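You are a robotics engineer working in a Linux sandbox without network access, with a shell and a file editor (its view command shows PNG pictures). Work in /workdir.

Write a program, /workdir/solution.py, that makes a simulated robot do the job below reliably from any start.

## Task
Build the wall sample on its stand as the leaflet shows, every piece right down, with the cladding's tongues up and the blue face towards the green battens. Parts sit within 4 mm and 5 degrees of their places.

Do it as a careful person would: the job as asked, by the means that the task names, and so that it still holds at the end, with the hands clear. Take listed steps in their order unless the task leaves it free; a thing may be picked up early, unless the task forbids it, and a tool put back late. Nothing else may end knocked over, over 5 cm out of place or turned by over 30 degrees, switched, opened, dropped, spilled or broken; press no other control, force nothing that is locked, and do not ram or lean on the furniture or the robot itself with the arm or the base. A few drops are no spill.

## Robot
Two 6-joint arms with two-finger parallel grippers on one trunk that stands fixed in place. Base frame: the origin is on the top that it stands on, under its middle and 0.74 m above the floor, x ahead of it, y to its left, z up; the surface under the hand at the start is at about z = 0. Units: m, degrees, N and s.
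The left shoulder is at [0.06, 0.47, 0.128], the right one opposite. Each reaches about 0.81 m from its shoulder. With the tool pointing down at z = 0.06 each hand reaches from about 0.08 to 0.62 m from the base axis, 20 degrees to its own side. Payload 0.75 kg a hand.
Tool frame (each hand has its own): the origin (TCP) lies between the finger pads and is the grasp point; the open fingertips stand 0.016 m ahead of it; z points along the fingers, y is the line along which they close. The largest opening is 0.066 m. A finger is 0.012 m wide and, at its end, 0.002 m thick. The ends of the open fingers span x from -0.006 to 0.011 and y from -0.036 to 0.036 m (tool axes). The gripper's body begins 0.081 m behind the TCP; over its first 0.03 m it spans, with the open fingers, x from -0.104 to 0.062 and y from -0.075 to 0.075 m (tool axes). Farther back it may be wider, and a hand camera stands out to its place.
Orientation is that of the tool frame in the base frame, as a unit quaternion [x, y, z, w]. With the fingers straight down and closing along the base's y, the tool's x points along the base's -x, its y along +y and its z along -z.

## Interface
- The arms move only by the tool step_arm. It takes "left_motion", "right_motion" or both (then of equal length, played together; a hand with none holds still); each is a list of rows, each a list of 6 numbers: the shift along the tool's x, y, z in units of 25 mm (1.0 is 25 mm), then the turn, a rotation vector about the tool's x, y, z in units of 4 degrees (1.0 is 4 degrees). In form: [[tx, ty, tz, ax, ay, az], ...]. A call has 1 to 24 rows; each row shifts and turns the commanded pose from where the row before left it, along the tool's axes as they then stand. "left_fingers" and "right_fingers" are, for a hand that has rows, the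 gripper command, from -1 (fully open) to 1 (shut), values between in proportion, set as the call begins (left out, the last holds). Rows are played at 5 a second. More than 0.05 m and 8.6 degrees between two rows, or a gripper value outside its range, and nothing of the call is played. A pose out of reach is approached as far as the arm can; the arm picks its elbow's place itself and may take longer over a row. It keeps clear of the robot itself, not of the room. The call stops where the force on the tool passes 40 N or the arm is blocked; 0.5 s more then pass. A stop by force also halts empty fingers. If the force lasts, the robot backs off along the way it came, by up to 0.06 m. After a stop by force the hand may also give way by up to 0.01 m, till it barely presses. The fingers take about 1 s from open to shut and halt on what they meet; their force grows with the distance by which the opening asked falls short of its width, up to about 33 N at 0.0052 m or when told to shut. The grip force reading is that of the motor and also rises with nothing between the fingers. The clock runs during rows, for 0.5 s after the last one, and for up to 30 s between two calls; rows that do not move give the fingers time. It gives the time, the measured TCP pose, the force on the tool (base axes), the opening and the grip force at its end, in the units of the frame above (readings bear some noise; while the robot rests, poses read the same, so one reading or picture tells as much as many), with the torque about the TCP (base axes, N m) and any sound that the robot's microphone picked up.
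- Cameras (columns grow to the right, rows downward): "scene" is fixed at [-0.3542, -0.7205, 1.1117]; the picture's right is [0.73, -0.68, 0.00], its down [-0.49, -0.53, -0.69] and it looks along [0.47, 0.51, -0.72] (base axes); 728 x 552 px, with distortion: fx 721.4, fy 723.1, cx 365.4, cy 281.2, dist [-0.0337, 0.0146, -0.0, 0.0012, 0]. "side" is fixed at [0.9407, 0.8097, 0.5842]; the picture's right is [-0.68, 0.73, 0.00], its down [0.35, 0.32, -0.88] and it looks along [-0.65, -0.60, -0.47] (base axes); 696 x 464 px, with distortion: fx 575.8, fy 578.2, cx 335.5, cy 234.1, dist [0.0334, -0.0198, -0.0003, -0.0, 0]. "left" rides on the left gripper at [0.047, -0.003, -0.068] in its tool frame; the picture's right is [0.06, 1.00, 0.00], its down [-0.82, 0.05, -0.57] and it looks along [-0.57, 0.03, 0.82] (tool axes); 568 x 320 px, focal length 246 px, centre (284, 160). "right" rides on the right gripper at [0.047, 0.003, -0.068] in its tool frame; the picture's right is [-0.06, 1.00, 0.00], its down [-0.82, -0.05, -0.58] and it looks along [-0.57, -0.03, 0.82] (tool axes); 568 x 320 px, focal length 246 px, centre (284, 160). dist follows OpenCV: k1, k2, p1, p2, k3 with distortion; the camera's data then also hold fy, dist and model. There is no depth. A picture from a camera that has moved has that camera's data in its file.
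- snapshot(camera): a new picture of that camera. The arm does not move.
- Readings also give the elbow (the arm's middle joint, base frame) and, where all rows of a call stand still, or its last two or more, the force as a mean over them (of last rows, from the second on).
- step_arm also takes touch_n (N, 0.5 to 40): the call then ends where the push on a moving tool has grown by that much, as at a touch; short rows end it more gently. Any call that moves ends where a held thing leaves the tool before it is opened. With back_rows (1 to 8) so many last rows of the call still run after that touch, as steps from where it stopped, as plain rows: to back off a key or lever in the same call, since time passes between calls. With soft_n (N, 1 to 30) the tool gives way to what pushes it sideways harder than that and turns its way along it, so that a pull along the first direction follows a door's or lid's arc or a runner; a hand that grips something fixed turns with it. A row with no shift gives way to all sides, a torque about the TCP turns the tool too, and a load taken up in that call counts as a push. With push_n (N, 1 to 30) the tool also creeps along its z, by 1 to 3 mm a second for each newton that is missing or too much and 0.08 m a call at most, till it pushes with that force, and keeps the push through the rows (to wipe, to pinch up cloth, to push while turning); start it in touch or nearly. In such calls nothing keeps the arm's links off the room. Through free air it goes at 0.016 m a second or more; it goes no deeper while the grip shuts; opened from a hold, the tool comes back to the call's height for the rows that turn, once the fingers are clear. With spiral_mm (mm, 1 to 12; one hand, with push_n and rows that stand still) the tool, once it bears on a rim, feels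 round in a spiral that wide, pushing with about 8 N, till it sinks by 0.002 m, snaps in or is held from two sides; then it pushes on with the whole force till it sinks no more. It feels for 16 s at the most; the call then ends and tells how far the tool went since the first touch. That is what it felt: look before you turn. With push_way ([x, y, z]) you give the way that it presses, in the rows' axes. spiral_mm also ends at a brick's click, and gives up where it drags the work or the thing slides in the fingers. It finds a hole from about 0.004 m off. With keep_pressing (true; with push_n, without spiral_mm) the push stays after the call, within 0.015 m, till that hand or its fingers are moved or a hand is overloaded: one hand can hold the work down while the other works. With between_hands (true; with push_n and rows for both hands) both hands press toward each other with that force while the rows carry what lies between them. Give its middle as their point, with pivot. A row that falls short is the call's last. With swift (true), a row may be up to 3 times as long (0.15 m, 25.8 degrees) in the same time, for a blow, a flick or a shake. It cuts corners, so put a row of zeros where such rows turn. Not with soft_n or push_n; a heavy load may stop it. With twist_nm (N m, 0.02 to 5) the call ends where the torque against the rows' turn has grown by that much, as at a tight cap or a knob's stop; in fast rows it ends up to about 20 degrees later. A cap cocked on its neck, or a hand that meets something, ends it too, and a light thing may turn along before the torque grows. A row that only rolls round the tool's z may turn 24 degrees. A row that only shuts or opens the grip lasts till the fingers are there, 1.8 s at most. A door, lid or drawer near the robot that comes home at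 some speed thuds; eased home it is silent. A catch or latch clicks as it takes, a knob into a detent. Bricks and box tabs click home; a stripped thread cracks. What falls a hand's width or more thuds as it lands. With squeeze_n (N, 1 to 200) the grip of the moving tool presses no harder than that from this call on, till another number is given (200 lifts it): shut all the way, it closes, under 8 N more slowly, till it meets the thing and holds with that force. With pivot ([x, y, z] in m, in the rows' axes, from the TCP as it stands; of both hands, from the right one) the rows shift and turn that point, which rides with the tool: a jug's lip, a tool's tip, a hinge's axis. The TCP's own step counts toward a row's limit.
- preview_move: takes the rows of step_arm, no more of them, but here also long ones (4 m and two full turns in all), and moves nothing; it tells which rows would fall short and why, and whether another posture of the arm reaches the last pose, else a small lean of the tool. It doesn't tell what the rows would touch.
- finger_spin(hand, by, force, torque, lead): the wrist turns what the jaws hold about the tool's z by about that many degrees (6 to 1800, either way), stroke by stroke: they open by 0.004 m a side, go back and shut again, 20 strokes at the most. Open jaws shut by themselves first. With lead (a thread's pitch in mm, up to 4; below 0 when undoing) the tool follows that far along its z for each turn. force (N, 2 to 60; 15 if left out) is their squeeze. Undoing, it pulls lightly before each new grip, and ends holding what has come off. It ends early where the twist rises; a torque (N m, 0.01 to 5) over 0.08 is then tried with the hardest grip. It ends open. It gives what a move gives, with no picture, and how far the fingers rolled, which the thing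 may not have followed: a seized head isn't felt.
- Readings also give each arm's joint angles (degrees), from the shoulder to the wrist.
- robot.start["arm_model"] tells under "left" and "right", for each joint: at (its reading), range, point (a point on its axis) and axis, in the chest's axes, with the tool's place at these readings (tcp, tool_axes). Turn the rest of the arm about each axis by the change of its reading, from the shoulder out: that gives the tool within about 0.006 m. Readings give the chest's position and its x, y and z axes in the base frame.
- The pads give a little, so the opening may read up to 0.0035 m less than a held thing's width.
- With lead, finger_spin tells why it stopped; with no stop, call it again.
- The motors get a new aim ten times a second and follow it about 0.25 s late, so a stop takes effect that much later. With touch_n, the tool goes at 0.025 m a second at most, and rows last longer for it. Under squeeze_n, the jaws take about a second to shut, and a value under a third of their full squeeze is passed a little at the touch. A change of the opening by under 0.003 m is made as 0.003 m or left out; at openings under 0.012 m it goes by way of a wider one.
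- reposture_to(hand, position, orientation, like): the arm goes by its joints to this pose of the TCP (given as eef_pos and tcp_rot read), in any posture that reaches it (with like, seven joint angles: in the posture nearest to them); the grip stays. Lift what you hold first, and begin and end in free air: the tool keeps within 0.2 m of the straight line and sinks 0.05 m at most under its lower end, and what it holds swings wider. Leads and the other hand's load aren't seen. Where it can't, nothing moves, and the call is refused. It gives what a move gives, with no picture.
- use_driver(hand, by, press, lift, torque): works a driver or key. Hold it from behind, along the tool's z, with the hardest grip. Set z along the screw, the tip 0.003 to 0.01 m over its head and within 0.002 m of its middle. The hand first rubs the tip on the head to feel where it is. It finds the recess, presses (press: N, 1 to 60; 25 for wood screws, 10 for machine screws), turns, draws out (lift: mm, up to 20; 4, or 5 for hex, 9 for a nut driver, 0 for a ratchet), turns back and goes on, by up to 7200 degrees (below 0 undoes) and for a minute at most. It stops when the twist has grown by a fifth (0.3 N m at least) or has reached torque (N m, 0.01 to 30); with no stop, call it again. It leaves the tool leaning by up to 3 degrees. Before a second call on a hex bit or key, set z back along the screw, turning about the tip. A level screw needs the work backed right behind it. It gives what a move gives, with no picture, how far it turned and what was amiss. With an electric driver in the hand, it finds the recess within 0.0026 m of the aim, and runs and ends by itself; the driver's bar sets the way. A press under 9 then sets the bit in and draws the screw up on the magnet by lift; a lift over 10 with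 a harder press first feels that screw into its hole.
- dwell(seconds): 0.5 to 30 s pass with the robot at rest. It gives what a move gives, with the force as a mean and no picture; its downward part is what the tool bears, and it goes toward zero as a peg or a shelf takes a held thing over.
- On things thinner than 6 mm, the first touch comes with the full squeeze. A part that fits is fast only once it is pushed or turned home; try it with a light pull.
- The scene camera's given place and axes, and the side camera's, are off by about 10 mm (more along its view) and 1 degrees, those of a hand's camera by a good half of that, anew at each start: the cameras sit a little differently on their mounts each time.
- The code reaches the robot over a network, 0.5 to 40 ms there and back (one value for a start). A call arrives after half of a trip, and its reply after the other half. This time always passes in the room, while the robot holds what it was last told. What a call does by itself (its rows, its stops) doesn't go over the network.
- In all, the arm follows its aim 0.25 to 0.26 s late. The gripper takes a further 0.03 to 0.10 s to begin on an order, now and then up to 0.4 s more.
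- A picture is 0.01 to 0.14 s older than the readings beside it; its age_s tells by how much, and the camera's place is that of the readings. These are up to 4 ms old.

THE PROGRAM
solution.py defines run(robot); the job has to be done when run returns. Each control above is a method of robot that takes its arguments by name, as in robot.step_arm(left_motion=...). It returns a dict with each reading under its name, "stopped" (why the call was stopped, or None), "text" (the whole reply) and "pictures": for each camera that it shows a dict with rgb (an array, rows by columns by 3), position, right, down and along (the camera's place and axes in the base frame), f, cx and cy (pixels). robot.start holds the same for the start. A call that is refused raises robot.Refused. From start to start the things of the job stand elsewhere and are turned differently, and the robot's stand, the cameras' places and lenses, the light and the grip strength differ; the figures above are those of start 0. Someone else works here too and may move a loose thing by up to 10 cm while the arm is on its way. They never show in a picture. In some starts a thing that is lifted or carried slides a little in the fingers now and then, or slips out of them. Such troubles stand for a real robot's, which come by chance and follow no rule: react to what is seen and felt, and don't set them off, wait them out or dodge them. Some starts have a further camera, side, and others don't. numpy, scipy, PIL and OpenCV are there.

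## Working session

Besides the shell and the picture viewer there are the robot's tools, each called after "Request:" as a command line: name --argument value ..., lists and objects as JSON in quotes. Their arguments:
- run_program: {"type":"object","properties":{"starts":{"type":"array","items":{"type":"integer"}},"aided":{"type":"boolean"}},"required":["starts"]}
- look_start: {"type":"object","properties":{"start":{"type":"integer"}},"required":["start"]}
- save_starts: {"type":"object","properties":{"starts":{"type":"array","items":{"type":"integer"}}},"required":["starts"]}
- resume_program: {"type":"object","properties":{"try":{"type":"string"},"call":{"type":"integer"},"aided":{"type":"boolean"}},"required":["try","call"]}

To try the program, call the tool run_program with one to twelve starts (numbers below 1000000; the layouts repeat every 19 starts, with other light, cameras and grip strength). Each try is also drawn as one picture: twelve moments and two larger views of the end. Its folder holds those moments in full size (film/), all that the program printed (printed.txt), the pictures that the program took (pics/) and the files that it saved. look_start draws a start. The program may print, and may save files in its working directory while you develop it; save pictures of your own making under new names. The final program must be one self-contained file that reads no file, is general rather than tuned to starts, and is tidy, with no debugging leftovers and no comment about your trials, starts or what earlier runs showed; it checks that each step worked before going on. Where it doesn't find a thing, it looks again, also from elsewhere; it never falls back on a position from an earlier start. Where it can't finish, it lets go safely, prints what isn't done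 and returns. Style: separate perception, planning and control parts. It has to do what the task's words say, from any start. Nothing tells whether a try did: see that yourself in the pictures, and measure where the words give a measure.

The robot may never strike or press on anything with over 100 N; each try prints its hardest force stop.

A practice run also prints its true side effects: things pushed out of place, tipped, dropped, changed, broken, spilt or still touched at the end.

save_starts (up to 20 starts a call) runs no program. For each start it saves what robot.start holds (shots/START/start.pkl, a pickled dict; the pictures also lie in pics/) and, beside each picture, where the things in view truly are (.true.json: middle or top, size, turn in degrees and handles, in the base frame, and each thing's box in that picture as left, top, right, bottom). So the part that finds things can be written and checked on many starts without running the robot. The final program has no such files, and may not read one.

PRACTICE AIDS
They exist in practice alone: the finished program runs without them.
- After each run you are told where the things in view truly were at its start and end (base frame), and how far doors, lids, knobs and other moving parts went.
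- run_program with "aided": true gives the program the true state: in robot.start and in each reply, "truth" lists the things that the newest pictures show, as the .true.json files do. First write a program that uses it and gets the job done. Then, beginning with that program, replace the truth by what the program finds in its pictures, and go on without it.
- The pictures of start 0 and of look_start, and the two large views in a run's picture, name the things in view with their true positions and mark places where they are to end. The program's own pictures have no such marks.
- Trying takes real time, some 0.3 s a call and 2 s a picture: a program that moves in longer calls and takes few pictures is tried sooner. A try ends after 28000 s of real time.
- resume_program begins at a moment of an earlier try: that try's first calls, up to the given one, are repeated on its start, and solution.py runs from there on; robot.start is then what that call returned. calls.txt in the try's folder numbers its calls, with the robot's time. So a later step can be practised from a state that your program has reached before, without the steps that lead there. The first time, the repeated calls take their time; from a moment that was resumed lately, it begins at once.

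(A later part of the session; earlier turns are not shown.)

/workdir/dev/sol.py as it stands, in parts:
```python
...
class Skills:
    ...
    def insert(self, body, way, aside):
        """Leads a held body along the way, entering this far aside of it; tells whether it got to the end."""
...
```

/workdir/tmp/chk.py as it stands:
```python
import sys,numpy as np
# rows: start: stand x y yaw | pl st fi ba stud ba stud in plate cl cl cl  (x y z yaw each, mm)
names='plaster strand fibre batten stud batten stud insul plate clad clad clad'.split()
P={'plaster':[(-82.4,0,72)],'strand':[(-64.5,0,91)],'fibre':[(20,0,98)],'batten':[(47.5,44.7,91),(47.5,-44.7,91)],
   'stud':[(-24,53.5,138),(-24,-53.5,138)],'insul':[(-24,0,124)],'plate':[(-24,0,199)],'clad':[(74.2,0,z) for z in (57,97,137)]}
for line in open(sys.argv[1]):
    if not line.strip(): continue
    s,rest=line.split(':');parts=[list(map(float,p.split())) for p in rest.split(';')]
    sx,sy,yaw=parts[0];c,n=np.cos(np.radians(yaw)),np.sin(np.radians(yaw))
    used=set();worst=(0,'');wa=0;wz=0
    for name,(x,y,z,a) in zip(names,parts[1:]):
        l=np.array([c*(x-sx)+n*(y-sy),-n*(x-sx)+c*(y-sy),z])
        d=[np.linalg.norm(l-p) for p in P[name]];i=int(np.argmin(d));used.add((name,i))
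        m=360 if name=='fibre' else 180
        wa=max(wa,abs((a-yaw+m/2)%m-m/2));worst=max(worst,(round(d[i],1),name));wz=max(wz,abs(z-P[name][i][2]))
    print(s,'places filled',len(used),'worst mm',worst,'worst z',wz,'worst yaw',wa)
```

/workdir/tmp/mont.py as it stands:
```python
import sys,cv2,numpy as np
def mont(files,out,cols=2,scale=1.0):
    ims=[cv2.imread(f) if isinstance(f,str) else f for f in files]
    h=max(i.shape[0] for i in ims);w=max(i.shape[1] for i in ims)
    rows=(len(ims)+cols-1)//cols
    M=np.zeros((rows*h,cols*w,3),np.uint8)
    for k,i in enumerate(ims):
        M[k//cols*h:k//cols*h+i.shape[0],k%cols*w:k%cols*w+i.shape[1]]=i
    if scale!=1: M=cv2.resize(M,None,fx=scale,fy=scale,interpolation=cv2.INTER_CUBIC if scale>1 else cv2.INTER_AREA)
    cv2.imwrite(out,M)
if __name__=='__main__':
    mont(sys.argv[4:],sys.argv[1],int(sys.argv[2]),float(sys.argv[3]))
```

View /workdir/tmp/end024a.png

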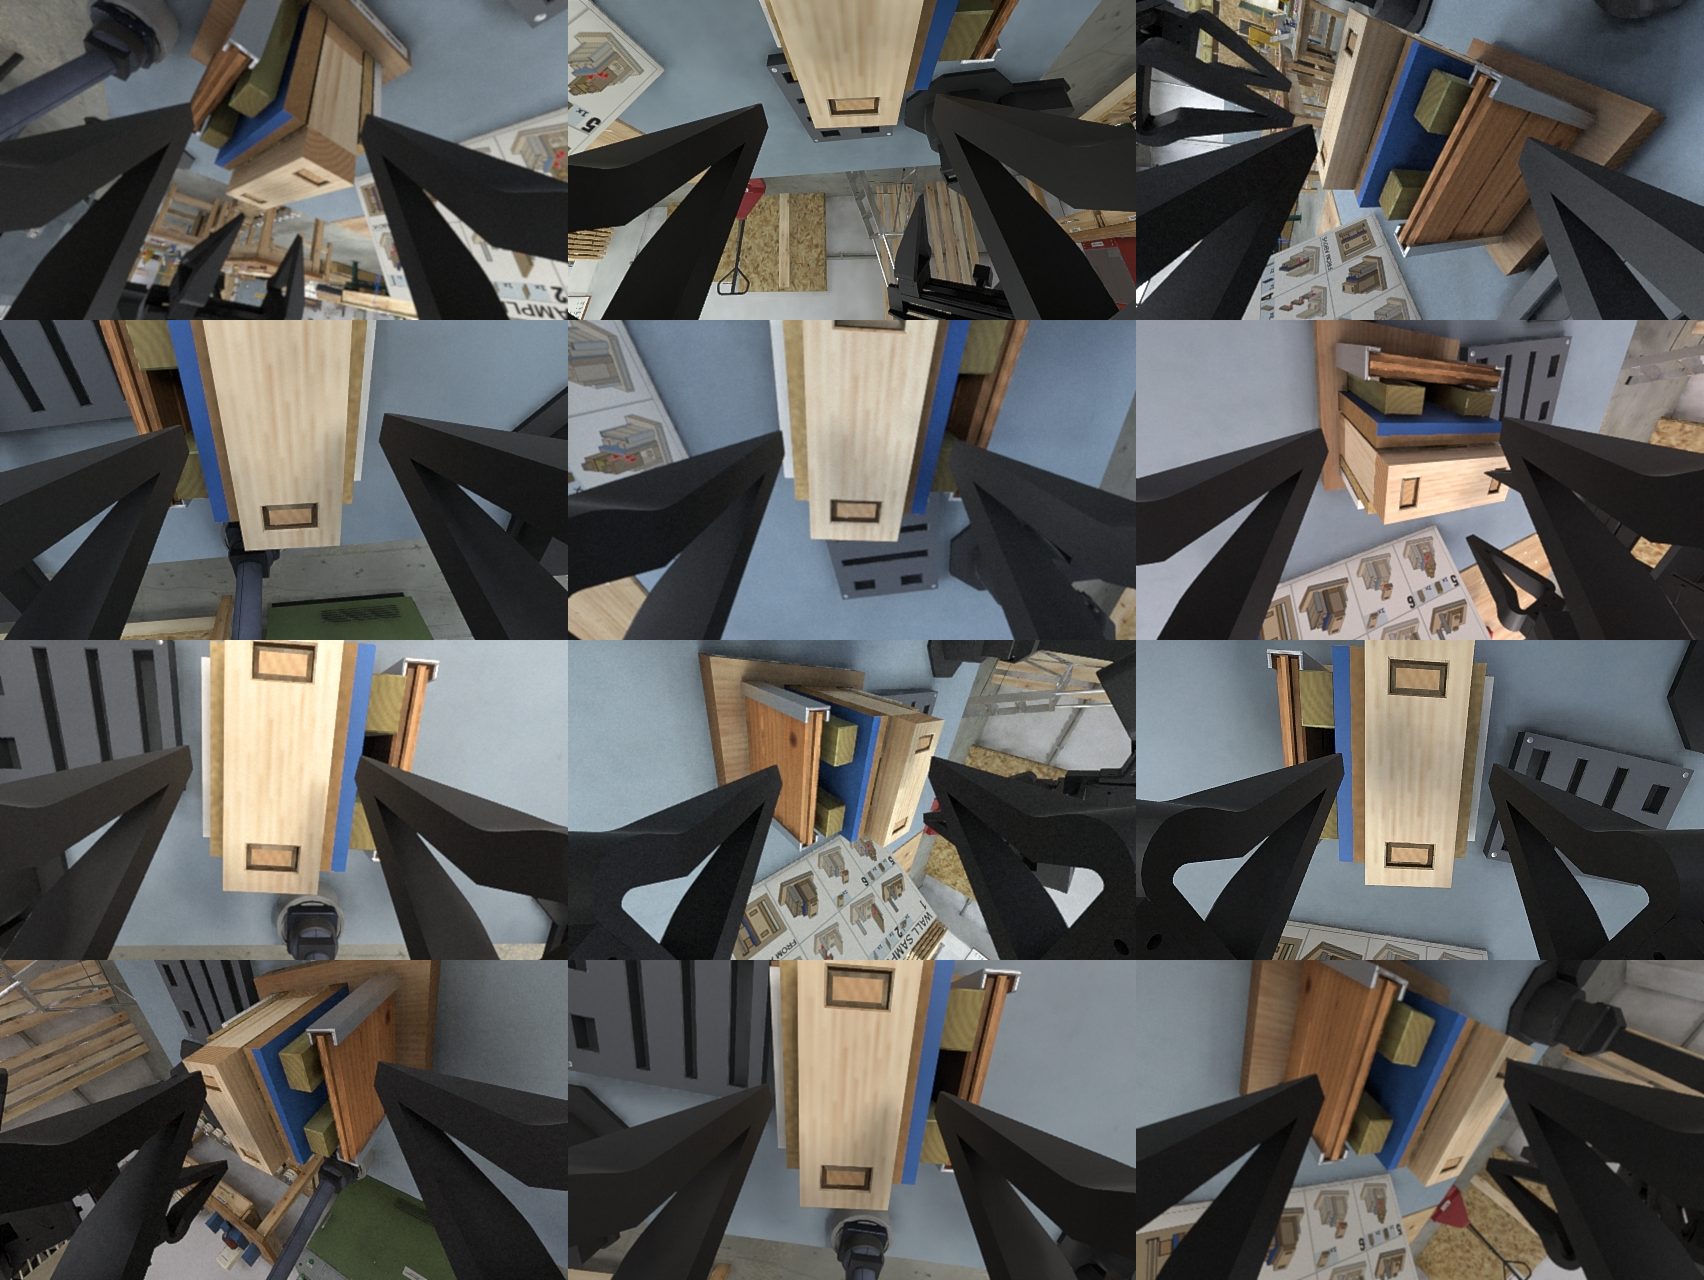

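View /workdir/tmp/end024b.png

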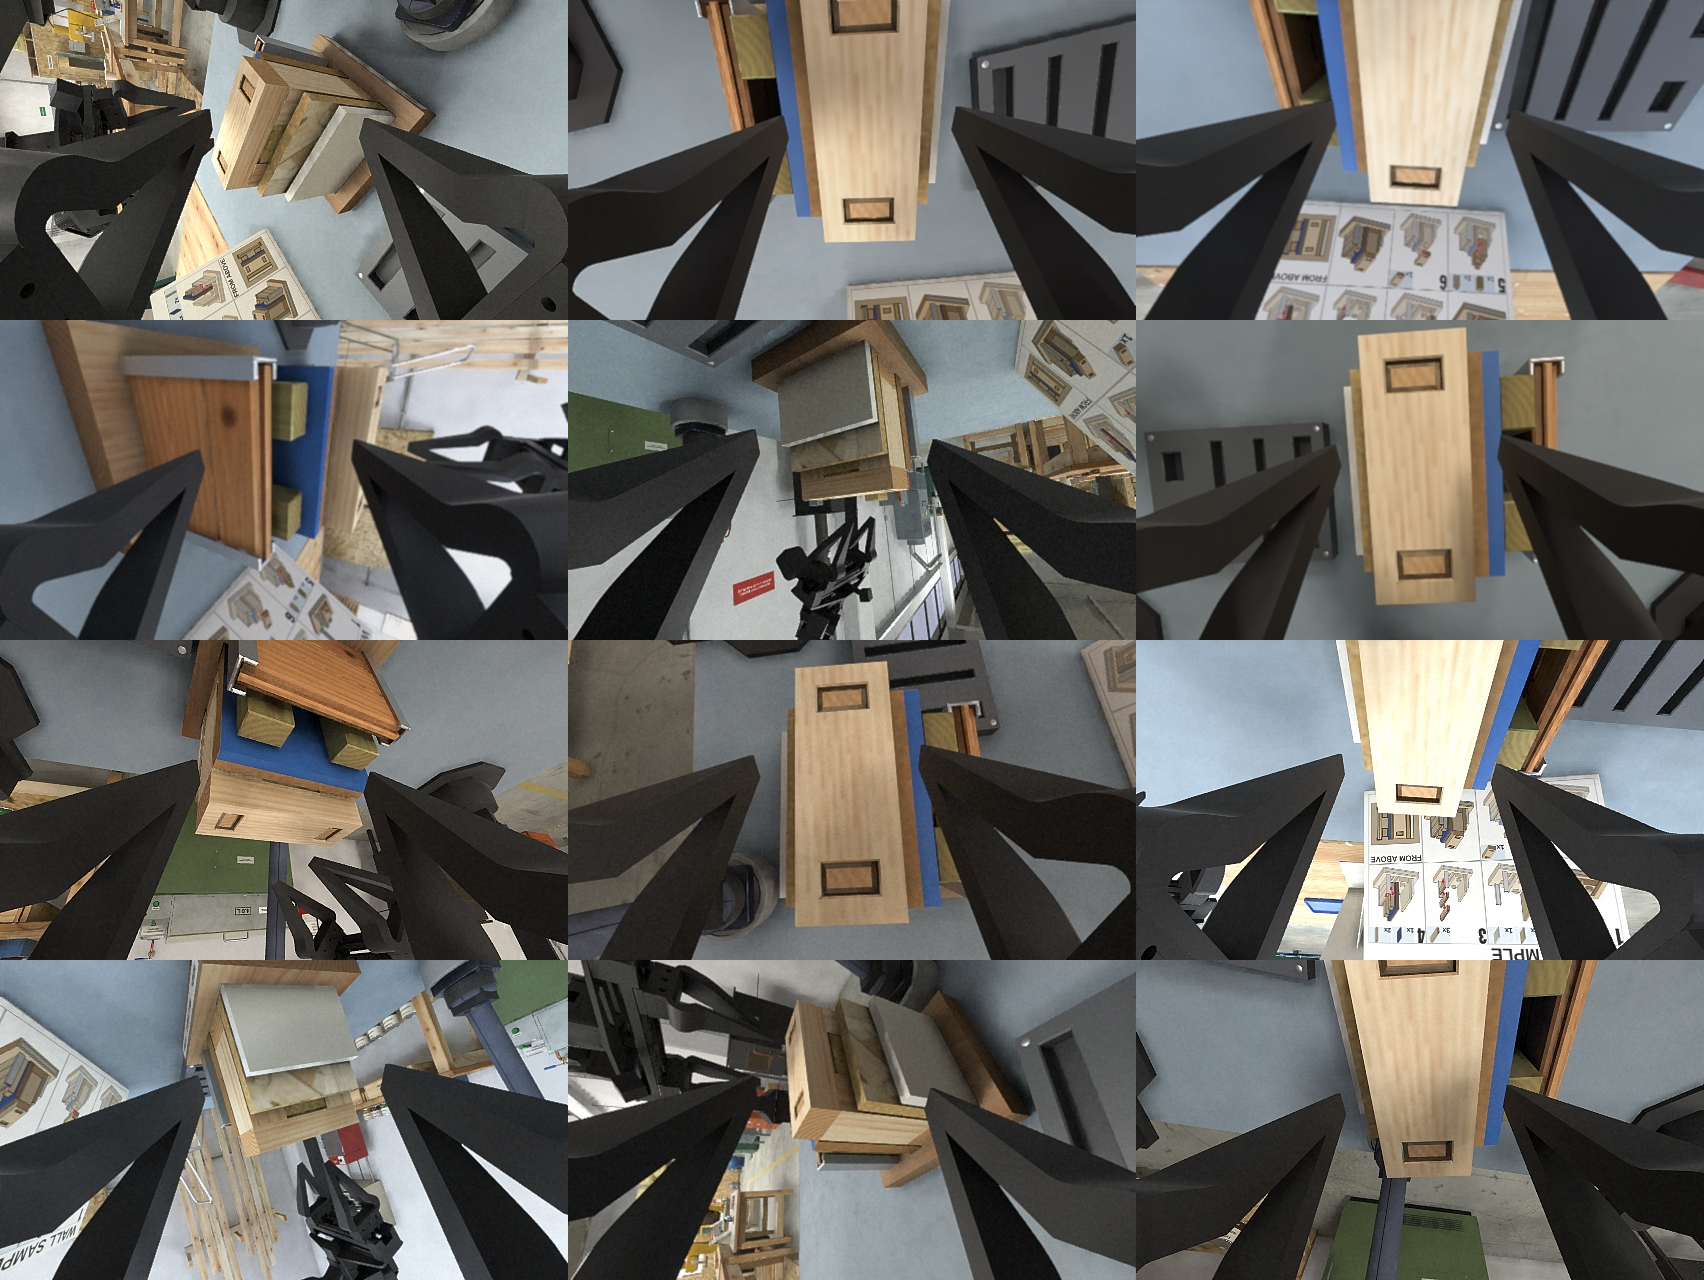

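Request:
run_program --starts '[102,99,100,101,103,112,113,114,115,122,129,131]'

```text
start 102: the simulator could not run this start; take another

start 99: the program ran to its end; ended at 1213 s after 902 calls; force stops 0; side effects: none; picture: runs/025_start99/film.png
truly, at the start (base frame, m): sample stand middle [0.233, -0.078, 0.079], turned -105.0 degrees; plasterboard piece middle [0.285, 0.17, 0.066], turned -90.0 degrees; strand board piece middle [0.285, 0.23, 0.085], turned -90.0 degrees; fibre board piece middle [0.285, 0.11, 0.092], turned -90.0 degrees; treated batten middle [0.24, 0.295, 0.085], turned -90.0 degrees; tenoned stud middle [0.492, -0.184, 0.074], turned -62.0 degrees; treated batten middle [0.508, 0.227, 0.079], turned 56.0 degrees; tenoned stud middle [0.507, -0.349, 0.074], turned -66.0 degrees; insulation block middle [0.124, -0.274, 0.06], turned -116.0 degrees; top plate middle [0.219, -0.528, 0.015], turned -10.0 degrees; cladding board middle [0.349, -0.279, 0.023], turned -82.0 degrees; cladding board middle [0.348, -0.456, 0.023], turned -16.0 degrees; cladding board middle [0.322, -0.338, 0.023], turned -92.0 degrees; leaflet middle [0.662, -0.063, 0.133], turned -91.0 degrees
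truly, at the end (base frame, m): sample stand middle [0.234, -0.078, 0.079], turned -105.0 degrees; plasterboard piece middle [0.255, 0.002, 0.072], turned 75.0 degrees; strand board piece middle [0.25, -0.016, 0.091], turned 75.0 degrees; fibre board piece middle [0.228, -0.097, 0.098], turned -105.0 degrees; treated batten middle [0.178, -0.112, 0.091], turned -105.0 degrees; tenoned stud middle [0.291, -0.069, 0.138], turned -105.0 degrees; treated batten middle [0.265, -0.136, 0.091], turned -105.0 degrees; tenoned stud middle [0.188, -0.041, 0.138], turned 75.0 degrees; insulation block middle [0.239, -0.055, 0.124], turned -105.0 degrees; top plate middle [0.239, -0.055, 0.199], turned 75.0 degrees; cladding board middle [0.214, -0.15, 0.057], turned 75.0 degrees; cladding board middle [0.214, -0.15, 0.097], turned -105.0 degrees; cladding board middle [0.215, -0.15, 0.137], turned -105.0 degrees
The wall sample is built.

start 100: the program ran to its end; ended at 1220 s after 898 calls; force stops 0; side effects: none; picture: runs/025_start100/film.png
truly, at the start (base frame, m): sample stand middle [0.232, 0.126, 0.079], turned -71.0 degrees; plasterboard piece middle [0.285, 0.37, 0.066], turned -90.0 degrees; strand board piece middle [0.285, 0.42, 0.085], turned -90.0 degrees; fibre board piece middle [0.285, 0.31, 0.092], turned -90.0 degrees; treated batten middle [0.32, 0.581, 0.079], turned -38.0 degrees; tenoned stud middle [0.423, 0.157, 0.074], turned 177.0 degrees; treated batten middle [0.505, 0.443, 0.079], turned -16.0 degrees; tenoned stud middle [0.417, -0.023, 0.074], turned 93.0 degrees; insulation block middle [0.516, -0.186, 0.06], turned -86.0 degrees; top plate middle [0.186, -0.285, 0.015], turned -152.0 degrees; cladding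 board middle [0.225, -0.053, 0.023], turned -90.0 degrees; cladding board middle [0.321, -0.098, 0.023], turned -86.0 degrees; cladding board middle [0.192, -0.143, 0.023], turned -85.0 degrees; leaflet middle [0.612, 0.161, 0.133], turned -104.0 degrees
truly, at the end (base frame, m): sample stand middle [0.232, 0.126, 0.079], turned -71.0 degrees; plasterboard piece middle [0.204, 0.204, 0.072], turned 109.0 degrees; strand board piece middle [0.211, 0.187, 0.091], turned -71.0 degrees; fibre board piece middle [0.239, 0.108, 0.098], turned -71.0 degrees; treated batten middle [0.205, 0.067, 0.091], turned -71.0 degrees; tenoned stud middle [0.174, 0.131, 0.138], turned 110.0 degrees; treated batten middle [0.29, 0.096, 0.091], turned -71.0 degrees; tenoned stud middle [0.275, 0.167, 0.138], turned 110.0 degrees; insulation block middle [0.224, 0.149, 0.124], turned 110.0 degrees; top plate middle [0.224, 0.148, 0.199], turned -70.0 degrees; cladding board middle [0.257, 0.056, 0.057], turned 109.0 degrees; cladding board middle [0.257, 0.056, 0.097], turned 109.0 degrees; cladding board middle [0.256, 0.056, 0.137], turned 109.0 degrees
The wall sample is built.

start 101: the program ran to its end; ended at 1553 s after 1165 calls; force stops 0; side effects: none; picture: runs/025_start101/film.png
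truly, at the start (base frame, m): sample stand middle [0.197, 0.149, 0.079], turned 92.0 degrees; plasterboard piece middle [0.285, 0.37, 0.066], turned -90.0 degrees; strand board piece middle [0.285, 0.42, 0.085], turned -90.0 degrees; fibre board piece middle [0.285, 0.31, 0.092], turned -90.0 degrees; treated batten middle [0.243, 0.554, 0.079], turned -137.0 degrees; tenoned stud middle [0.539, -0.15, 0.074], turned 137.0 degrees; treated batten middle [0.427, 0.575, 0.079], turned 62.0 degrees; tenoned stud middle [0.432, -0.202, 0.074], turned 173.0 degrees; insulation block middle [0.175, -0.369, 0.06], turned 28.0 degrees; top plate middle [0.306, -0.175, 0.015], turned 17.0 degrees; cladding board middle [0.167, -0.032, 0.023], turned -99.0 degrees; cladding board middle [0.192, -0.199, 0.023], turned 161.0 degrees; cladding board middle [0.463, 0.113, 0.023], turned 155.0 degrees
truly, at the end (base frame, m): sample stand middle [0.197, 0.149, 0.079], turned 92.0 degrees; plasterboard piece middle [0.2, 0.066, 0.072], turned -88.0 degrees; strand board piece middle [0.199, 0.084, 0.091], turned -88.0 degrees; fibre board piece middle [0.196, 0.169, 0.098], turned 92.0 degrees; treated batten middle [0.15, 0.195, 0.091], turned 92.0 degrees; tenoned stud middle [0.144, 0.123, 0.138], turned 92.0 degrees; treated batten middle [0.24, 0.198, 0.091], turned 92.0 degrees; tenoned stud middle [0.251, 0.127, 0.138], turned -88.0 degrees; insulation block middle [0.198, 0.125, 0.124], turned 92.0 degrees; top plate middle [0.197, 0.124, 0.199], turned -88.0 degrees; cladding board middle [0.195, 0.223, 0.097], turned 92.0 degrees; cladding board middle [0.194, 0.223, 0.137], turned 92.0 degrees; cladding board middle [0.195, 0.223, 0.057], turned 92.0 degrees
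The wall sample is built.

start 103: the program ran to its end; ended at 1537 s after 1098 calls; force stops 0; side effects: none; picture: runs/025_start103/film.png
truly, at the start (base frame, m): sample stand middle [0.32, 0.017, 0.079], turned 82.0 degrees; plasterboard piece middle [0.285, 0.27, 0.066], turned -90.0 degrees; strand board piece middle [0.285, 0.33, 0.085], turned -90.0 degrees; fibre board piece middle [0.285, 0.21, 0.092], turned -90.0 degrees; treated batten middle [0.236, 0.623, 0.013], turned 100.0 degrees; tenoned stud middle [0.306, -0.353, 0.074], turned 163.0 degrees; treated batten middle [0.409, 0.374, 0.079], turned -1.0 degrees; tenoned stud middle [0.388, -0.189, 0.074], turned 136.0 degrees; insulation block middle [0.547, -0.332, 0.06], turned 141.0 degrees; top plate middle [0.082, -0.287, 0.015], turned -116.0 degrees; cladding board middle [0.245, -0.147, 0.023], turned -95.0 degrees; cladding board middle [0.256, -0.201, 0.023], turned -82.0 degrees; cladding board middle [0.469, -0.069, 0.023], turned -179.0 degrees; leaflet middle [0.619, 0.02, 0.133], turned -94.0 degrees
truly, at the end (base frame, m): sample stand middle [0.32, 0.017, 0.079], turned 82.0 degrees; plasterboard piece middle [0.309, -0.066, 0.072], turned -98.0 degrees; strand board piece middle [0.312, -0.048, 0.091], turned -98.0 degrees; fibre board piece middle [0.323, 0.036, 0.098], turned 82.0 degrees; treated batten middle [0.282, 0.07, 0.091], turned 82.0 degrees; tenoned stud middle [0.264, 0.0, 0.138], turned -98.0 degrees; treated batten middle [0.371, 0.058, 0.091], turned -97.0 degrees; tenoned stud middle [0.37, -0.014, 0.138], turned 82.0 degrees; insulation block middle [0.317, -0.005, 0.124], turned -97.0 degrees; top plate middle [0.317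, -0.008, 0.199], turned 82.0 degrees; cladding board middle [0.33, 0.09, 0.137], turned 82.0 degrees; cladding board middle [0.33, 0.09, 0.097], turned -98.0 degrees; cladding board middle [0.33, 0.09, 0.057], turned 82.0 degrees
Trying the top plate again: the right arm fell short.
The wall sample is built.

start 112: the program ran to its end; ended at 1315 s after 985 calls; force stops 0; side effects: none; picture: runs/025_start112/film.png
truly, at the start (base frame, m): sample stand middle [0.328, 0.149, 0.079], turned -157.0 degrees; plasterboard piece middle [0.285, 0.37, 0.066], turned -90.0 degrees; strand board piece middle [0.285, 0.42, 0.085], turned -90.0 degrees; fibre board piece middle [0.285, 0.31, 0.092], turned -90.0 degrees; treated batten middle [0.307, 0.624, 0.079], turned 68.0 degrees; tenoned stud middle [0.375, -0.063, 0.074], turned 83.0 degrees; treated batten middle [0.485, 0.522, 0.079], turned 19.0 degrees; tenoned stud middle [0.086, -0.168, 0.074], turned 111.0 degrees; insulation block middle [0.371, -0.275, 0.06], turned -47.0 degrees; top plate middle [0.192, -0.293, 0.015], turned 135.0 degrees; cladding board middle [0.501, -0.153, 0.023], turned 180.0 degrees; cladding board middle [0.154, -0.077, 0.023], turned -68.0 degrees; cladding board middle [0.341, -0.163, 0.023], turned -72.0 degrees
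truly, at the end (base frame, m): sample stand middle [0.328, 0.149, 0.079], turned -157.0 degrees; plasterboard piece middle [0.404, 0.181, 0.072], turned -157.0 degrees; strand board piece middle [0.388, 0.174, 0.091], turned -157.0 degrees; fibre board piece middle [0.31, 0.141, 0.098], turned -157.0 degrees; treated batten middle [0.267, 0.172, 0.091], turned -157.0 degrees; tenoned stud middle [0.329, 0.207, 0.138], turned 23.0 degrees; treated batten middle [0.302, 0.089, 0.091], turned 23.0 degrees; tenoned stud middle [0.371, 0.109, 0.138], turned 23.0 degrees; insulation block middle [0.35, 0.159, 0.124], turned 24.0 degrees; top plate middle [0.35, 0.159, 0.199], turned -157.0 degrees; cladding board middle [0.259, 0.12, 0.097], turned -157.0 degrees; cladding board middle [0.259, 0.12, 0.057], turned 23.0 degrees; cladding board middle [0.259, 0.12, 0.137], turned 23.0 degrees
The wall sample is built.

start 113: the program ran to its end; ended at 1654 s after 1161 calls; force stops 0; side effects: none; picture: runs/025_start113/film.png
truly, at the start (base frame, m): sample stand middle [0.214, -0.058, 0.079], turned -7.0 degrees; plasterboard piece middle [0.285, 0.17, 0.066], turned -90.0 degrees; strand board piece middle [0.285, 0.23, 0.085], turned -90.0 degrees; fibre board piece middle [0.285, 0.11, 0.092], turned -90.0 degrees; treated batten middle [0.108, 0.323, 0.079], turned -104.0 degrees; tenoned stud middle [0.255, -0.23, 0.074], turned 90.0 degrees; treated batten middle [0.46, 0.286, 0.079], turned -119.0 degrees; tenoned stud middle [0.235, -0.409, 0.074], turned -176.0 degrees; insulation block middle [0.334, -0.421, 0.06], turned 112.0 degrees; top plate middle [0.23, -0.59, 0.015], turned -29.0 degrees; cladding board middle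 [0.479, -0.295, 0.023], turned -8.0 degrees; cladding board middle [0.416, -0.005, 0.023], turned 177.0 degrees; cladding board middle [0.357, -0.332, 0.023], turned 78.0 degrees; leaflet middle [0.659, -0.027, 0.133], turned -91.0 degrees
truly, at the end (base frame, m): sample stand middle [0.268, -0.078, 0.079], turned -7.0 degrees; plasterboard piece middle [0.186, -0.068, 0.072], turned 173.0 degrees; strand board piece middle [0.204, -0.071, 0.091], turned -6.0 degrees; fibre board piece middle [0.288, -0.08, 0.098], turned -7.0 degrees; treated batten middle [0.32, -0.039, 0.091], turned 173.0 degrees; tenoned stud middle [0.238, -0.128, 0.138], turned 173.0 degrees; treated batten middle [0.31, -0.128, 0.091], turned -6.0 degrees; tenoned stud middle [0.251, -0.022, 0.138], turned 173.0 degrees; insulation block middle [0.244, -0.076, 0.124], turned 173.0 degrees; top plate middle [0.244, -0.075, 0.199], turned -7.0 degrees; cladding board middle [0.343, -0.086, 0.057], turned -6.0 degrees; cladding board middle [0.342, -0.086, 0.137], turned 173.0 degrees; cladding board middle [0.342, -0.086, 0.097], turned -6.0 degrees
Trying the plasterboard again: the stand is not where it was.
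Trying the stud again: the right arm stopped: stopped in row 5 (right hand): the held thing left the tool; the commanded pose is now the measured one.
The wall sample is built.

start 114: the program ran to its end; ended at 1204 s after 892 calls; force stops 0; side effects: none; picture: runs/025_start114/film.png
truly, at the start (base frame, m): sample stand middle [0.201, 0.095, 0.079], turned 174.0 degrees; plasterboard piece middle [0.285, 0.37, 0.066], turned -90.0 degrees; strand board piece middle [0.285, 0.42, 0.085], turned -90.0 degrees; fibre board piece middle [0.285, 0.31, 0.092], turned -90.0 degrees; treated batten middle [0.218, 0.622, 0.013], turned -132.0 degrees; tenoned stud middle [0.357, -0.105, 0.074], turned 32.0 degrees; treated batten middle [0.333, 0.554, 0.079], turned 23.0 degrees; tenoned stud middle [0.425, -0.188, 0.074], turned -4.0 degrees; insulation block middle [0.566, -0.269, 0.06], turned 7.0 degrees; top plate middle [0.206, -0.324, 0.015], turned -170.0 degrees; cladding board middle [0.219, -0.143, 0.023], turned -2.0 degrees; cladding board middle [0.438, 0.11, 0.023], turned 78.0 degrees; cladding board middle [0.431, -0.017, 0.023], turned -79.0 degrees
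truly, at the end (base frame, m): sample stand middle [0.201, 0.095, 0.079], turned 174.0 degrees; plasterboard piece middle [0.284, 0.087, 0.072], turned 174.0 degrees; strand board piece middle [0.266, 0.089, 0.091], turned -6.0 degrees; fibre board piece middle [0.182, 0.098, 0.098], turned 174.0 degrees; treated batten middle [0.149, 0.055, 0.091], turned -6.0 degrees; tenoned stud middle [0.231, 0.147, 0.138], turned -6.0 degrees; treated batten middle [0.158, 0.145, 0.091], turned 174.0 degrees; tenoned stud middle [0.22, 0.04, 0.138], turned -6.0 degrees; insulation block middle [0.225, 0.094, 0.124], turned -6.0 degrees; top plate middle [0.225, 0.093, 0.199], turned -6.0 degrees; cladding board middle [0.127, 0.103, 0.097], turned -6.0 degrees; cladding board middle [0.127, 0.103, 0.057], turned -6.0 degrees; cladding board middle [0.127, 0.103, 0.137], turned -6.0 degrees
The wall sample is built.

start 115: the program ran to its end; ended at 1505 s after 1051 calls; force stops 0; side effects: none; picture: runs/025_start115/film.png
truly, at the start (base frame, m): sample stand middle [0.208, -0.045, 0.079], turned 87.0 degrees; plasterboard piece middle [0.285, 0.17, 0.066], turned -90.0 degrees; strand board piece middle [0.285, 0.23, 0.085], turned -90.0 degrees; fibre board piece middle [0.285, 0.11, 0.092], turned -90.0 degrees; treated batten middle [0.105, 0.263, 0.019], turned -5.0 degrees; tenoned stud middle [0.388, -0.015, 0.074], turned -126.0 degrees; treated batten middle [0.314, 0.434, 0.079], turned -127.0 degrees; tenoned stud middle [0.448, -0.207, 0.074], turned -57.0 degrees; insulation block middle [0.484, -0.487, 0.06], turned 119.0 degrees; top plate middle [0.331, -0.417, 0.015], turned 171.0 degrees; cladding board middle [0.141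, -0.233, 0.023], turned 88.0 degrees; cladding board middle [0.32, -0.229, 0.023], turned -107.0 degrees; cladding board middle [0.215, -0.467, 0.023], turned 177.0 degrees; leaflet middle [0.641, -0.088, 0.133], turned -89.0 degrees
truly, at the end (base frame, m): sample stand middle [0.208, -0.045, 0.079], turned 87.0 degrees; plasterboard piece middle [0.204, -0.127, 0.072], turned 87.0 degrees; strand board piece middle [0.205, -0.109, 0.091], turned 87.0 degrees; fibre board piece middle [0.21, -0.025, 0.098], turned 87.0 degrees; treated batten middle [0.166, 0.006, 0.091], turned -93.0 degrees; tenoned stud middle [0.153, -0.065, 0.138], turned -93.0 degrees; treated batten middle [0.256, 0.0, 0.091], turned -93.0 degrees; tenoned stud middle [0.26, -0.072, 0.138], turned -94.0 degrees; insulation block middle [0.207, -0.068, 0.124], turned -94.0 degrees; top plate middle [0.206, -0.069, 0.199], turned 86.0 degrees; cladding board middle [0.213, 0.03, 0.097], turned 87.0 degrees; cladding board middle [0.213, 0.03, 0.057], turned -93.0 degrees; cladding board middle [0.213, 0.03, 0.137], turned 87.0 degrees
Trying the top plate again: it is not where it was.
The wall sample is built.

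start 122: the program ran to its end; ended at 1417 s after 1030 calls; force stops 0; side effects: none; picture: runs/025_start122/film.png
truly, at the start (base frame, m): sample stand middle [0.32, 0.017, 0.079], turned 82.0 degrees; plasterboard piece middle [0.285, 0.27, 0.066], turned -90.0 degrees; strand board piece middle [0.285, 0.33, 0.085], turned -90.0 degrees; fibre board piece middle [0.285, 0.21, 0.092], turned -90.0 degrees; treated batten middle [0.236, 0.623, 0.013], turned 100.0 degrees; tenoned stud middle [0.306, -0.353, 0.074], turned 163.0 degrees; treated batten middle [0.409, 0.374, 0.079], turned -1.0 degrees; tenoned stud middle [0.388, -0.189, 0.074], turned 136.0 degrees; insulation block middle [0.547, -0.332, 0.06], turned 141.0 degrees; top plate middle [0.082, -0.287, 0.015], turned -116.0 degrees; cladding board middle [0.245, -0.147, 0.023], turned -95.0 degrees; cladding board middle [0.256, -0.201, 0.023], turned -82.0 degrees; cladding board middle [0.469, -0.069, 0.023], turned -179.0 degrees; leaflet middle [0.619, 0.02, 0.133], turned -94.0 degrees
truly, at the end (base frame, m): sample stand middle [0.32, 0.017, 0.079], turned 82.0 degrees; plasterboard piece middle [0.309, -0.065, 0.072], turned -98.0 degrees; strand board piece middle [0.311, -0.047, 0.091], turned -98.0 degrees; fibre board piece middle [0.323, 0.037, 0.098], turned 82.0 degrees; treated batten middle [0.282, 0.07, 0.091], turned 82.0 degrees; tenoned stud middle [0.264, 0.0, 0.138], turned -97.0 degrees; treated batten middle [0.37, 0.058, 0.091], turned -98.0 degrees; tenoned stud middle [0.369, -0.014, 0.138], turned 83.0 degrees; insulation block middle [0.317, -0.007, 0.124], turned -97.0 degrees; top plate middle [0.317, -0.007, 0.199], turned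 83.0 degrees; cladding board middle [0.33, 0.091, 0.137], turned -97.0 degrees; cladding board middle [0.329, 0.09, 0.097], turned -98.0 degrees; cladding board middle [0.33, 0.091, 0.057], turned 82.0 degrees
The wall sample is built.

start 129: the program ran to its end; ended at 1577 s after 1110 calls; force stops 0; side effects: none; picture: runs/025_start129/film.png
truly, at the start (base frame, m): sample stand middle [0.287, 0.142, 0.079], turned 91.0 degrees; plasterboard piece middle [0.285, 0.37, 0.066], turned -90.0 degrees; strand board piece middle [0.285, 0.42, 0.085], turned -90.0 degrees; fibre board piece middle [0.285, 0.31, 0.092], turned -90.0 degrees; treated batten middle [0.193, 0.581, 0.079], turned -104.0 degrees; tenoned stud middle [0.387, -0.127, 0.074], turned 80.0 degrees; treated batten middle [0.434, 0.475, 0.079], turned 77.0 degrees; tenoned stud middle [0.475, -0.153, 0.074], turned 56.0 degrees; insulation block middle [0.4, -0.355, 0.06], turned 1.0 degrees; top plate middle [0.079, -0.275, 0.015], turned -10.0 degrees; cladding board middle [0.216, -0.261, 0.023], turned 41.0 degrees; cladding board middle [0.172, -0.036, 0.023], turned -90.0 degrees; cladding board middle [0.164, -0.096, 0.023], turned -103.0 degrees; leaflet middle [0.623, 0.246, 0.133], turned -78.0 degrees
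truly, at the end (base frame, m): sample stand middle [0.287, 0.142, 0.079], turned 91.0 degrees; plasterboard piece middle [0.288, 0.059, 0.072], turned 91.0 degrees; strand board piece middle [0.288, 0.078, 0.091], turned -89.0 degrees; fibre board piece middle [0.287, 0.162, 0.098], turned 91.0 degrees; treated batten middle [0.242, 0.189, 0.091], turned 91.0 degrees; tenoned stud middle [0.341, 0.118, 0.138], turned 91.0 degrees; treated batten middle [0.331, 0.19, 0.091], turned 91.0 degrees; tenoned stud middle [0.234, 0.117, 0.138], turned 91.0 degrees; insulation block middle [0.288, 0.119, 0.124], turned 91.0 degrees; top plate middle [0.288, 0.117, 0.199], turned -89.0 degrees; cladding board middle [0.287, 0.216, 0.097], turned 91.0 degrees; cladding board middle [0.287, 0.216, 0.057], turned 91.0 degrees; cladding board middle [0.286, 0.216, 0.137], turned 91.0 degrees
Trying the strand board again: it is not where it was.
Trying the cladding board again: the right arm stopped: stopped in row 5 (right hand): the held thing left the tool; the commanded pose is now the measured one.
The wall sample is built.

start 131: the program ran to its end; ended at 1252 s after 942 calls; force stops 0; side effects: none; picture: runs/025_start131/film.png
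truly, at the start (base frame, m): sample stand middle [0.328, 0.149, 0.079], turned -157.0 degrees; plasterboard piece middle [0.285, 0.37, 0.066], turned -90.0 degrees; strand board piece middle [0.285, 0.42, 0.085], turned -90.0 degrees; fibre board piece middle [0.285, 0.31, 0.092], turned -90.0 degrees; treated batten middle [0.307, 0.624, 0.079], turned 68.0 degrees; tenoned stud middle [0.375, -0.063, 0.074], turned 83.0 degrees; treated batten middle [0.485, 0.522, 0.079], turned 19.0 degrees; tenoned stud middle [0.086, -0.168, 0.074], turned 111.0 degrees; insulation block middle [0.371, -0.275, 0.06], turned -47.0 degrees; top plate middle [0.192, -0.293, 0.015], turned 135.0 degrees; cladding board middle [0.501, -0.153, 0.023], turned 180.0 degrees; cladding board middle [0.154, -0.077, 0.023], turned -68.0 degrees; cladding board middle [0.341, -0.163, 0.023], turned -72.0 degrees
truly, at the end (base frame, m): sample stand middle [0.328, 0.149, 0.079], turned -157.0 degrees; plasterboard piece middle [0.404, 0.181, 0.072], turned -157.0 degrees; strand board piece middle [0.388, 0.174, 0.091], turned -157.0 degrees; fibre board piece middle [0.31, 0.141, 0.098], turned -157.0 degrees; treated batten middle [0.267, 0.172, 0.091], turned -157.0 degrees; tenoned stud middle [0.329, 0.207, 0.138], turned 24.0 degrees; treated batten middle [0.302, 0.089, 0.091], turned 23.0 degrees; tenoned stud middle [0.371, 0.109, 0.138], turned 23.0 degrees; insulation block middle [0.351, 0.158, 0.124], turned 23.0 degrees; top plate middle [0.35, 0.159, 0.199], turned 24.0 degrees; cladding board middle [0.26, 0.12, 0.137], turned -157.0 degrees; cladding board middle [0.259, 0.119, 0.057], turned 23.0 degrees; cladding board middle [0.26, 0.119, 0.097], turned -157.0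 degrees
The wall sample is built.
```

```bash
cd /workdir && cat > tmp/t025.txt <<'EOF'
99: 234 -78 -105; 255 2 72 75; 250 -16 91 75; 228 -97 98 -105; 178 -112 91 -105; 291 -69 138 -105; 265 -136 91 -105; 188 -41 138 75; 239 -55 124 -105; 239 -55 199 75; 214 -150 57 75; 214 -150 97 -105; 215 -150 137 -105
100: 232 126 -71; 204 204 72 109; 211 187 91 -71; 239 108 98 -71; 205 67 91 -71; 174 131 138 110; 290 96 91 -71; 275 167 138 110; 224 149 124 110; 224 148 199 -70; 257 56 57 109; 257 56 97 109; 256 56 137 109
101: 197 149 92; 200 66 72 -88; 199 84 91 -88; 196 169 98 92; 150 195 91 92; 144 123 138 92; 240 198 91 92; 251 127 138 -88; 198 125 124 92; 197 124 199 -88; 195 223 97 92; 194 223 137 92; 195 223 57 92
103: 320 17 82; 309 -66 72 -98; 312 -48 91 -98; 323 36 98 82; 282 70 91 82; 264 0 138 -98; 371 58 91 -97; 370 -14 138 82; 317 -5 124 -97; 317 -8 199 82; 330 90 137 82; 330 90 97 -98; 330 90 57 82
112: 328 149 -157; 404 181 72 -157; 388 174 91 -157; 310 141 98 -157; 267 172 91 -157; 329 207 138 23; 302 89 91 23; 371 109 138 23; 350 159 124 24; 350 159 199 -157; 259 120 97 -157; 259 120 57 23; 259 120 137 23
113: 268 -78 -7; 186 -68 72 173; 204 -71 91 -6; 288 -80 98 -7; 320 -39 91 173; 238 -128 138 173; 310 -128 91 -6; 251 -22 138 173; 244 -76 124 173; 244 -75 199 -7; 343 -86 57 -6; 342 -86 137 173; 342 -86 97 -6
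114: 201 95 174; 284 87 72 174; 266 89 91 -6; 182 98 98 174; 149 55 91 -6; 231 147 138 -6; 158 145 91 174; 220 40 138 -6; 225 94 124 -6; 225 93 199 -6; 127 103 97 -6; 127 103 57 -6; 127 103 137 -6
115: 208 -45 87; 204 -127 72 87; 205 -109 91 87; 210 -25 98 87; 166 6 91 -93; 153 -65 138 -93; 256 0 91 -93; 260 -72 138 -94; 207 -68 124 -94; 206 -69 199 86; 213 30 97 87; 213 30 57 -93; 213 30 137 87
122: 320 17 82; 309 -65 72 -98; 311 -47 91 -98; 323 37 98 82; 282 70 91 82; 264 0 138 -97; 370 58 91 -98; 369 -14 138 83; 317 -7 124 -97; 317 -7 199 83; 330 91 137 -97; 329 90 97 -98; 330 91 57 82
129: 287 142 91; 288 59 72 91; 288 78 91 -89; 287 162 98 91; 242 189 91 91; 341 118 138 91; 331 190 91 91; 234 117 138 91; 288 119 124 91; 288 117 199 -89; 287 216 97 91; 287 216 57 91; 286 216 137 91
131: 328 149 -157; 404 181 72 -157; 388 174 91 -157; 310 141 98 -157; 267 172 91 -157; 329 207 138 24; 302 89 91 23; 371 109 138 23; 351 158 124 23; 350 159 199 24; 260 120 137 -157; 259 119 57 23; 260 119 97 -157
EOF
python3 tmp/chk.py tmp/t025.txt
python3 - <<'EOF'
import sys,glob,re
sys.path.insert(0,'tmp')
from mont import mont
fs=[]
for s in (99,100,101,103,112,113,114,115,122,129,131):
    p=sorted(glob.glob(f'runs/025_start{s}/pics/*.png'),key=lambda f:int(re.findall(r'/(\d+)_',f)[-1]))
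    fs+=p[-2:]
mont(fs,'tmp/end025.png',4,0.85)
EOF
head -5 runs/025_start113/calls.txt; grep -n -i "left the tool\|thud\|stopped" runs/025_start113/calls.txt runs/025_start129/calls.txt | head
```

```text
99 places filled 12 worst mm (np.float64(1.2), 'plate') worst z 0 worst yaw 0
100 places filled 12 worst mm (np.float64(1.2), 'plaster') worst z 0 worst yaw 1.0
101 places filled 12 worst mm (np.float64(1.3), 'plate') worst z 0 worst yaw 0
103 places filled 12 worst mm (np.float64(1.8), 'insul') worst z 0 worst yaw 1.0
112 places filled 12 worst mm (np.float64(0.7), 'stud') worst z 0 worst yaw 1.0
113 places filled 12 worst mm (np.float64(1.7), 'clad') worst z 0 worst yaw 1.0
114 places filled 12 worst mm (np.float64(1.5), 'insul') worst z 0 worst yaw 0
115 places filled 12 worst mm (np.float64(1.4), 'clad') worst z 0 worst yaw 1.0
122 places filled 12 worst mm (np.float64(1.4), 'clad') worst z 0 worst yaw 1.0
129 places filled 12 worst mm (np.float64(1.3), 'clad') worst z 0 worst yaw 0
131 places filled 12 worst mm (np.float64(1.2), 'clad') worst z 0 worst yaw 1.0
1 2.2 s step_arm
2 4.1 s step_arm
3 6.5 s step_arm
4 11.5 s step_arm
5 11.5 s snapshot
```

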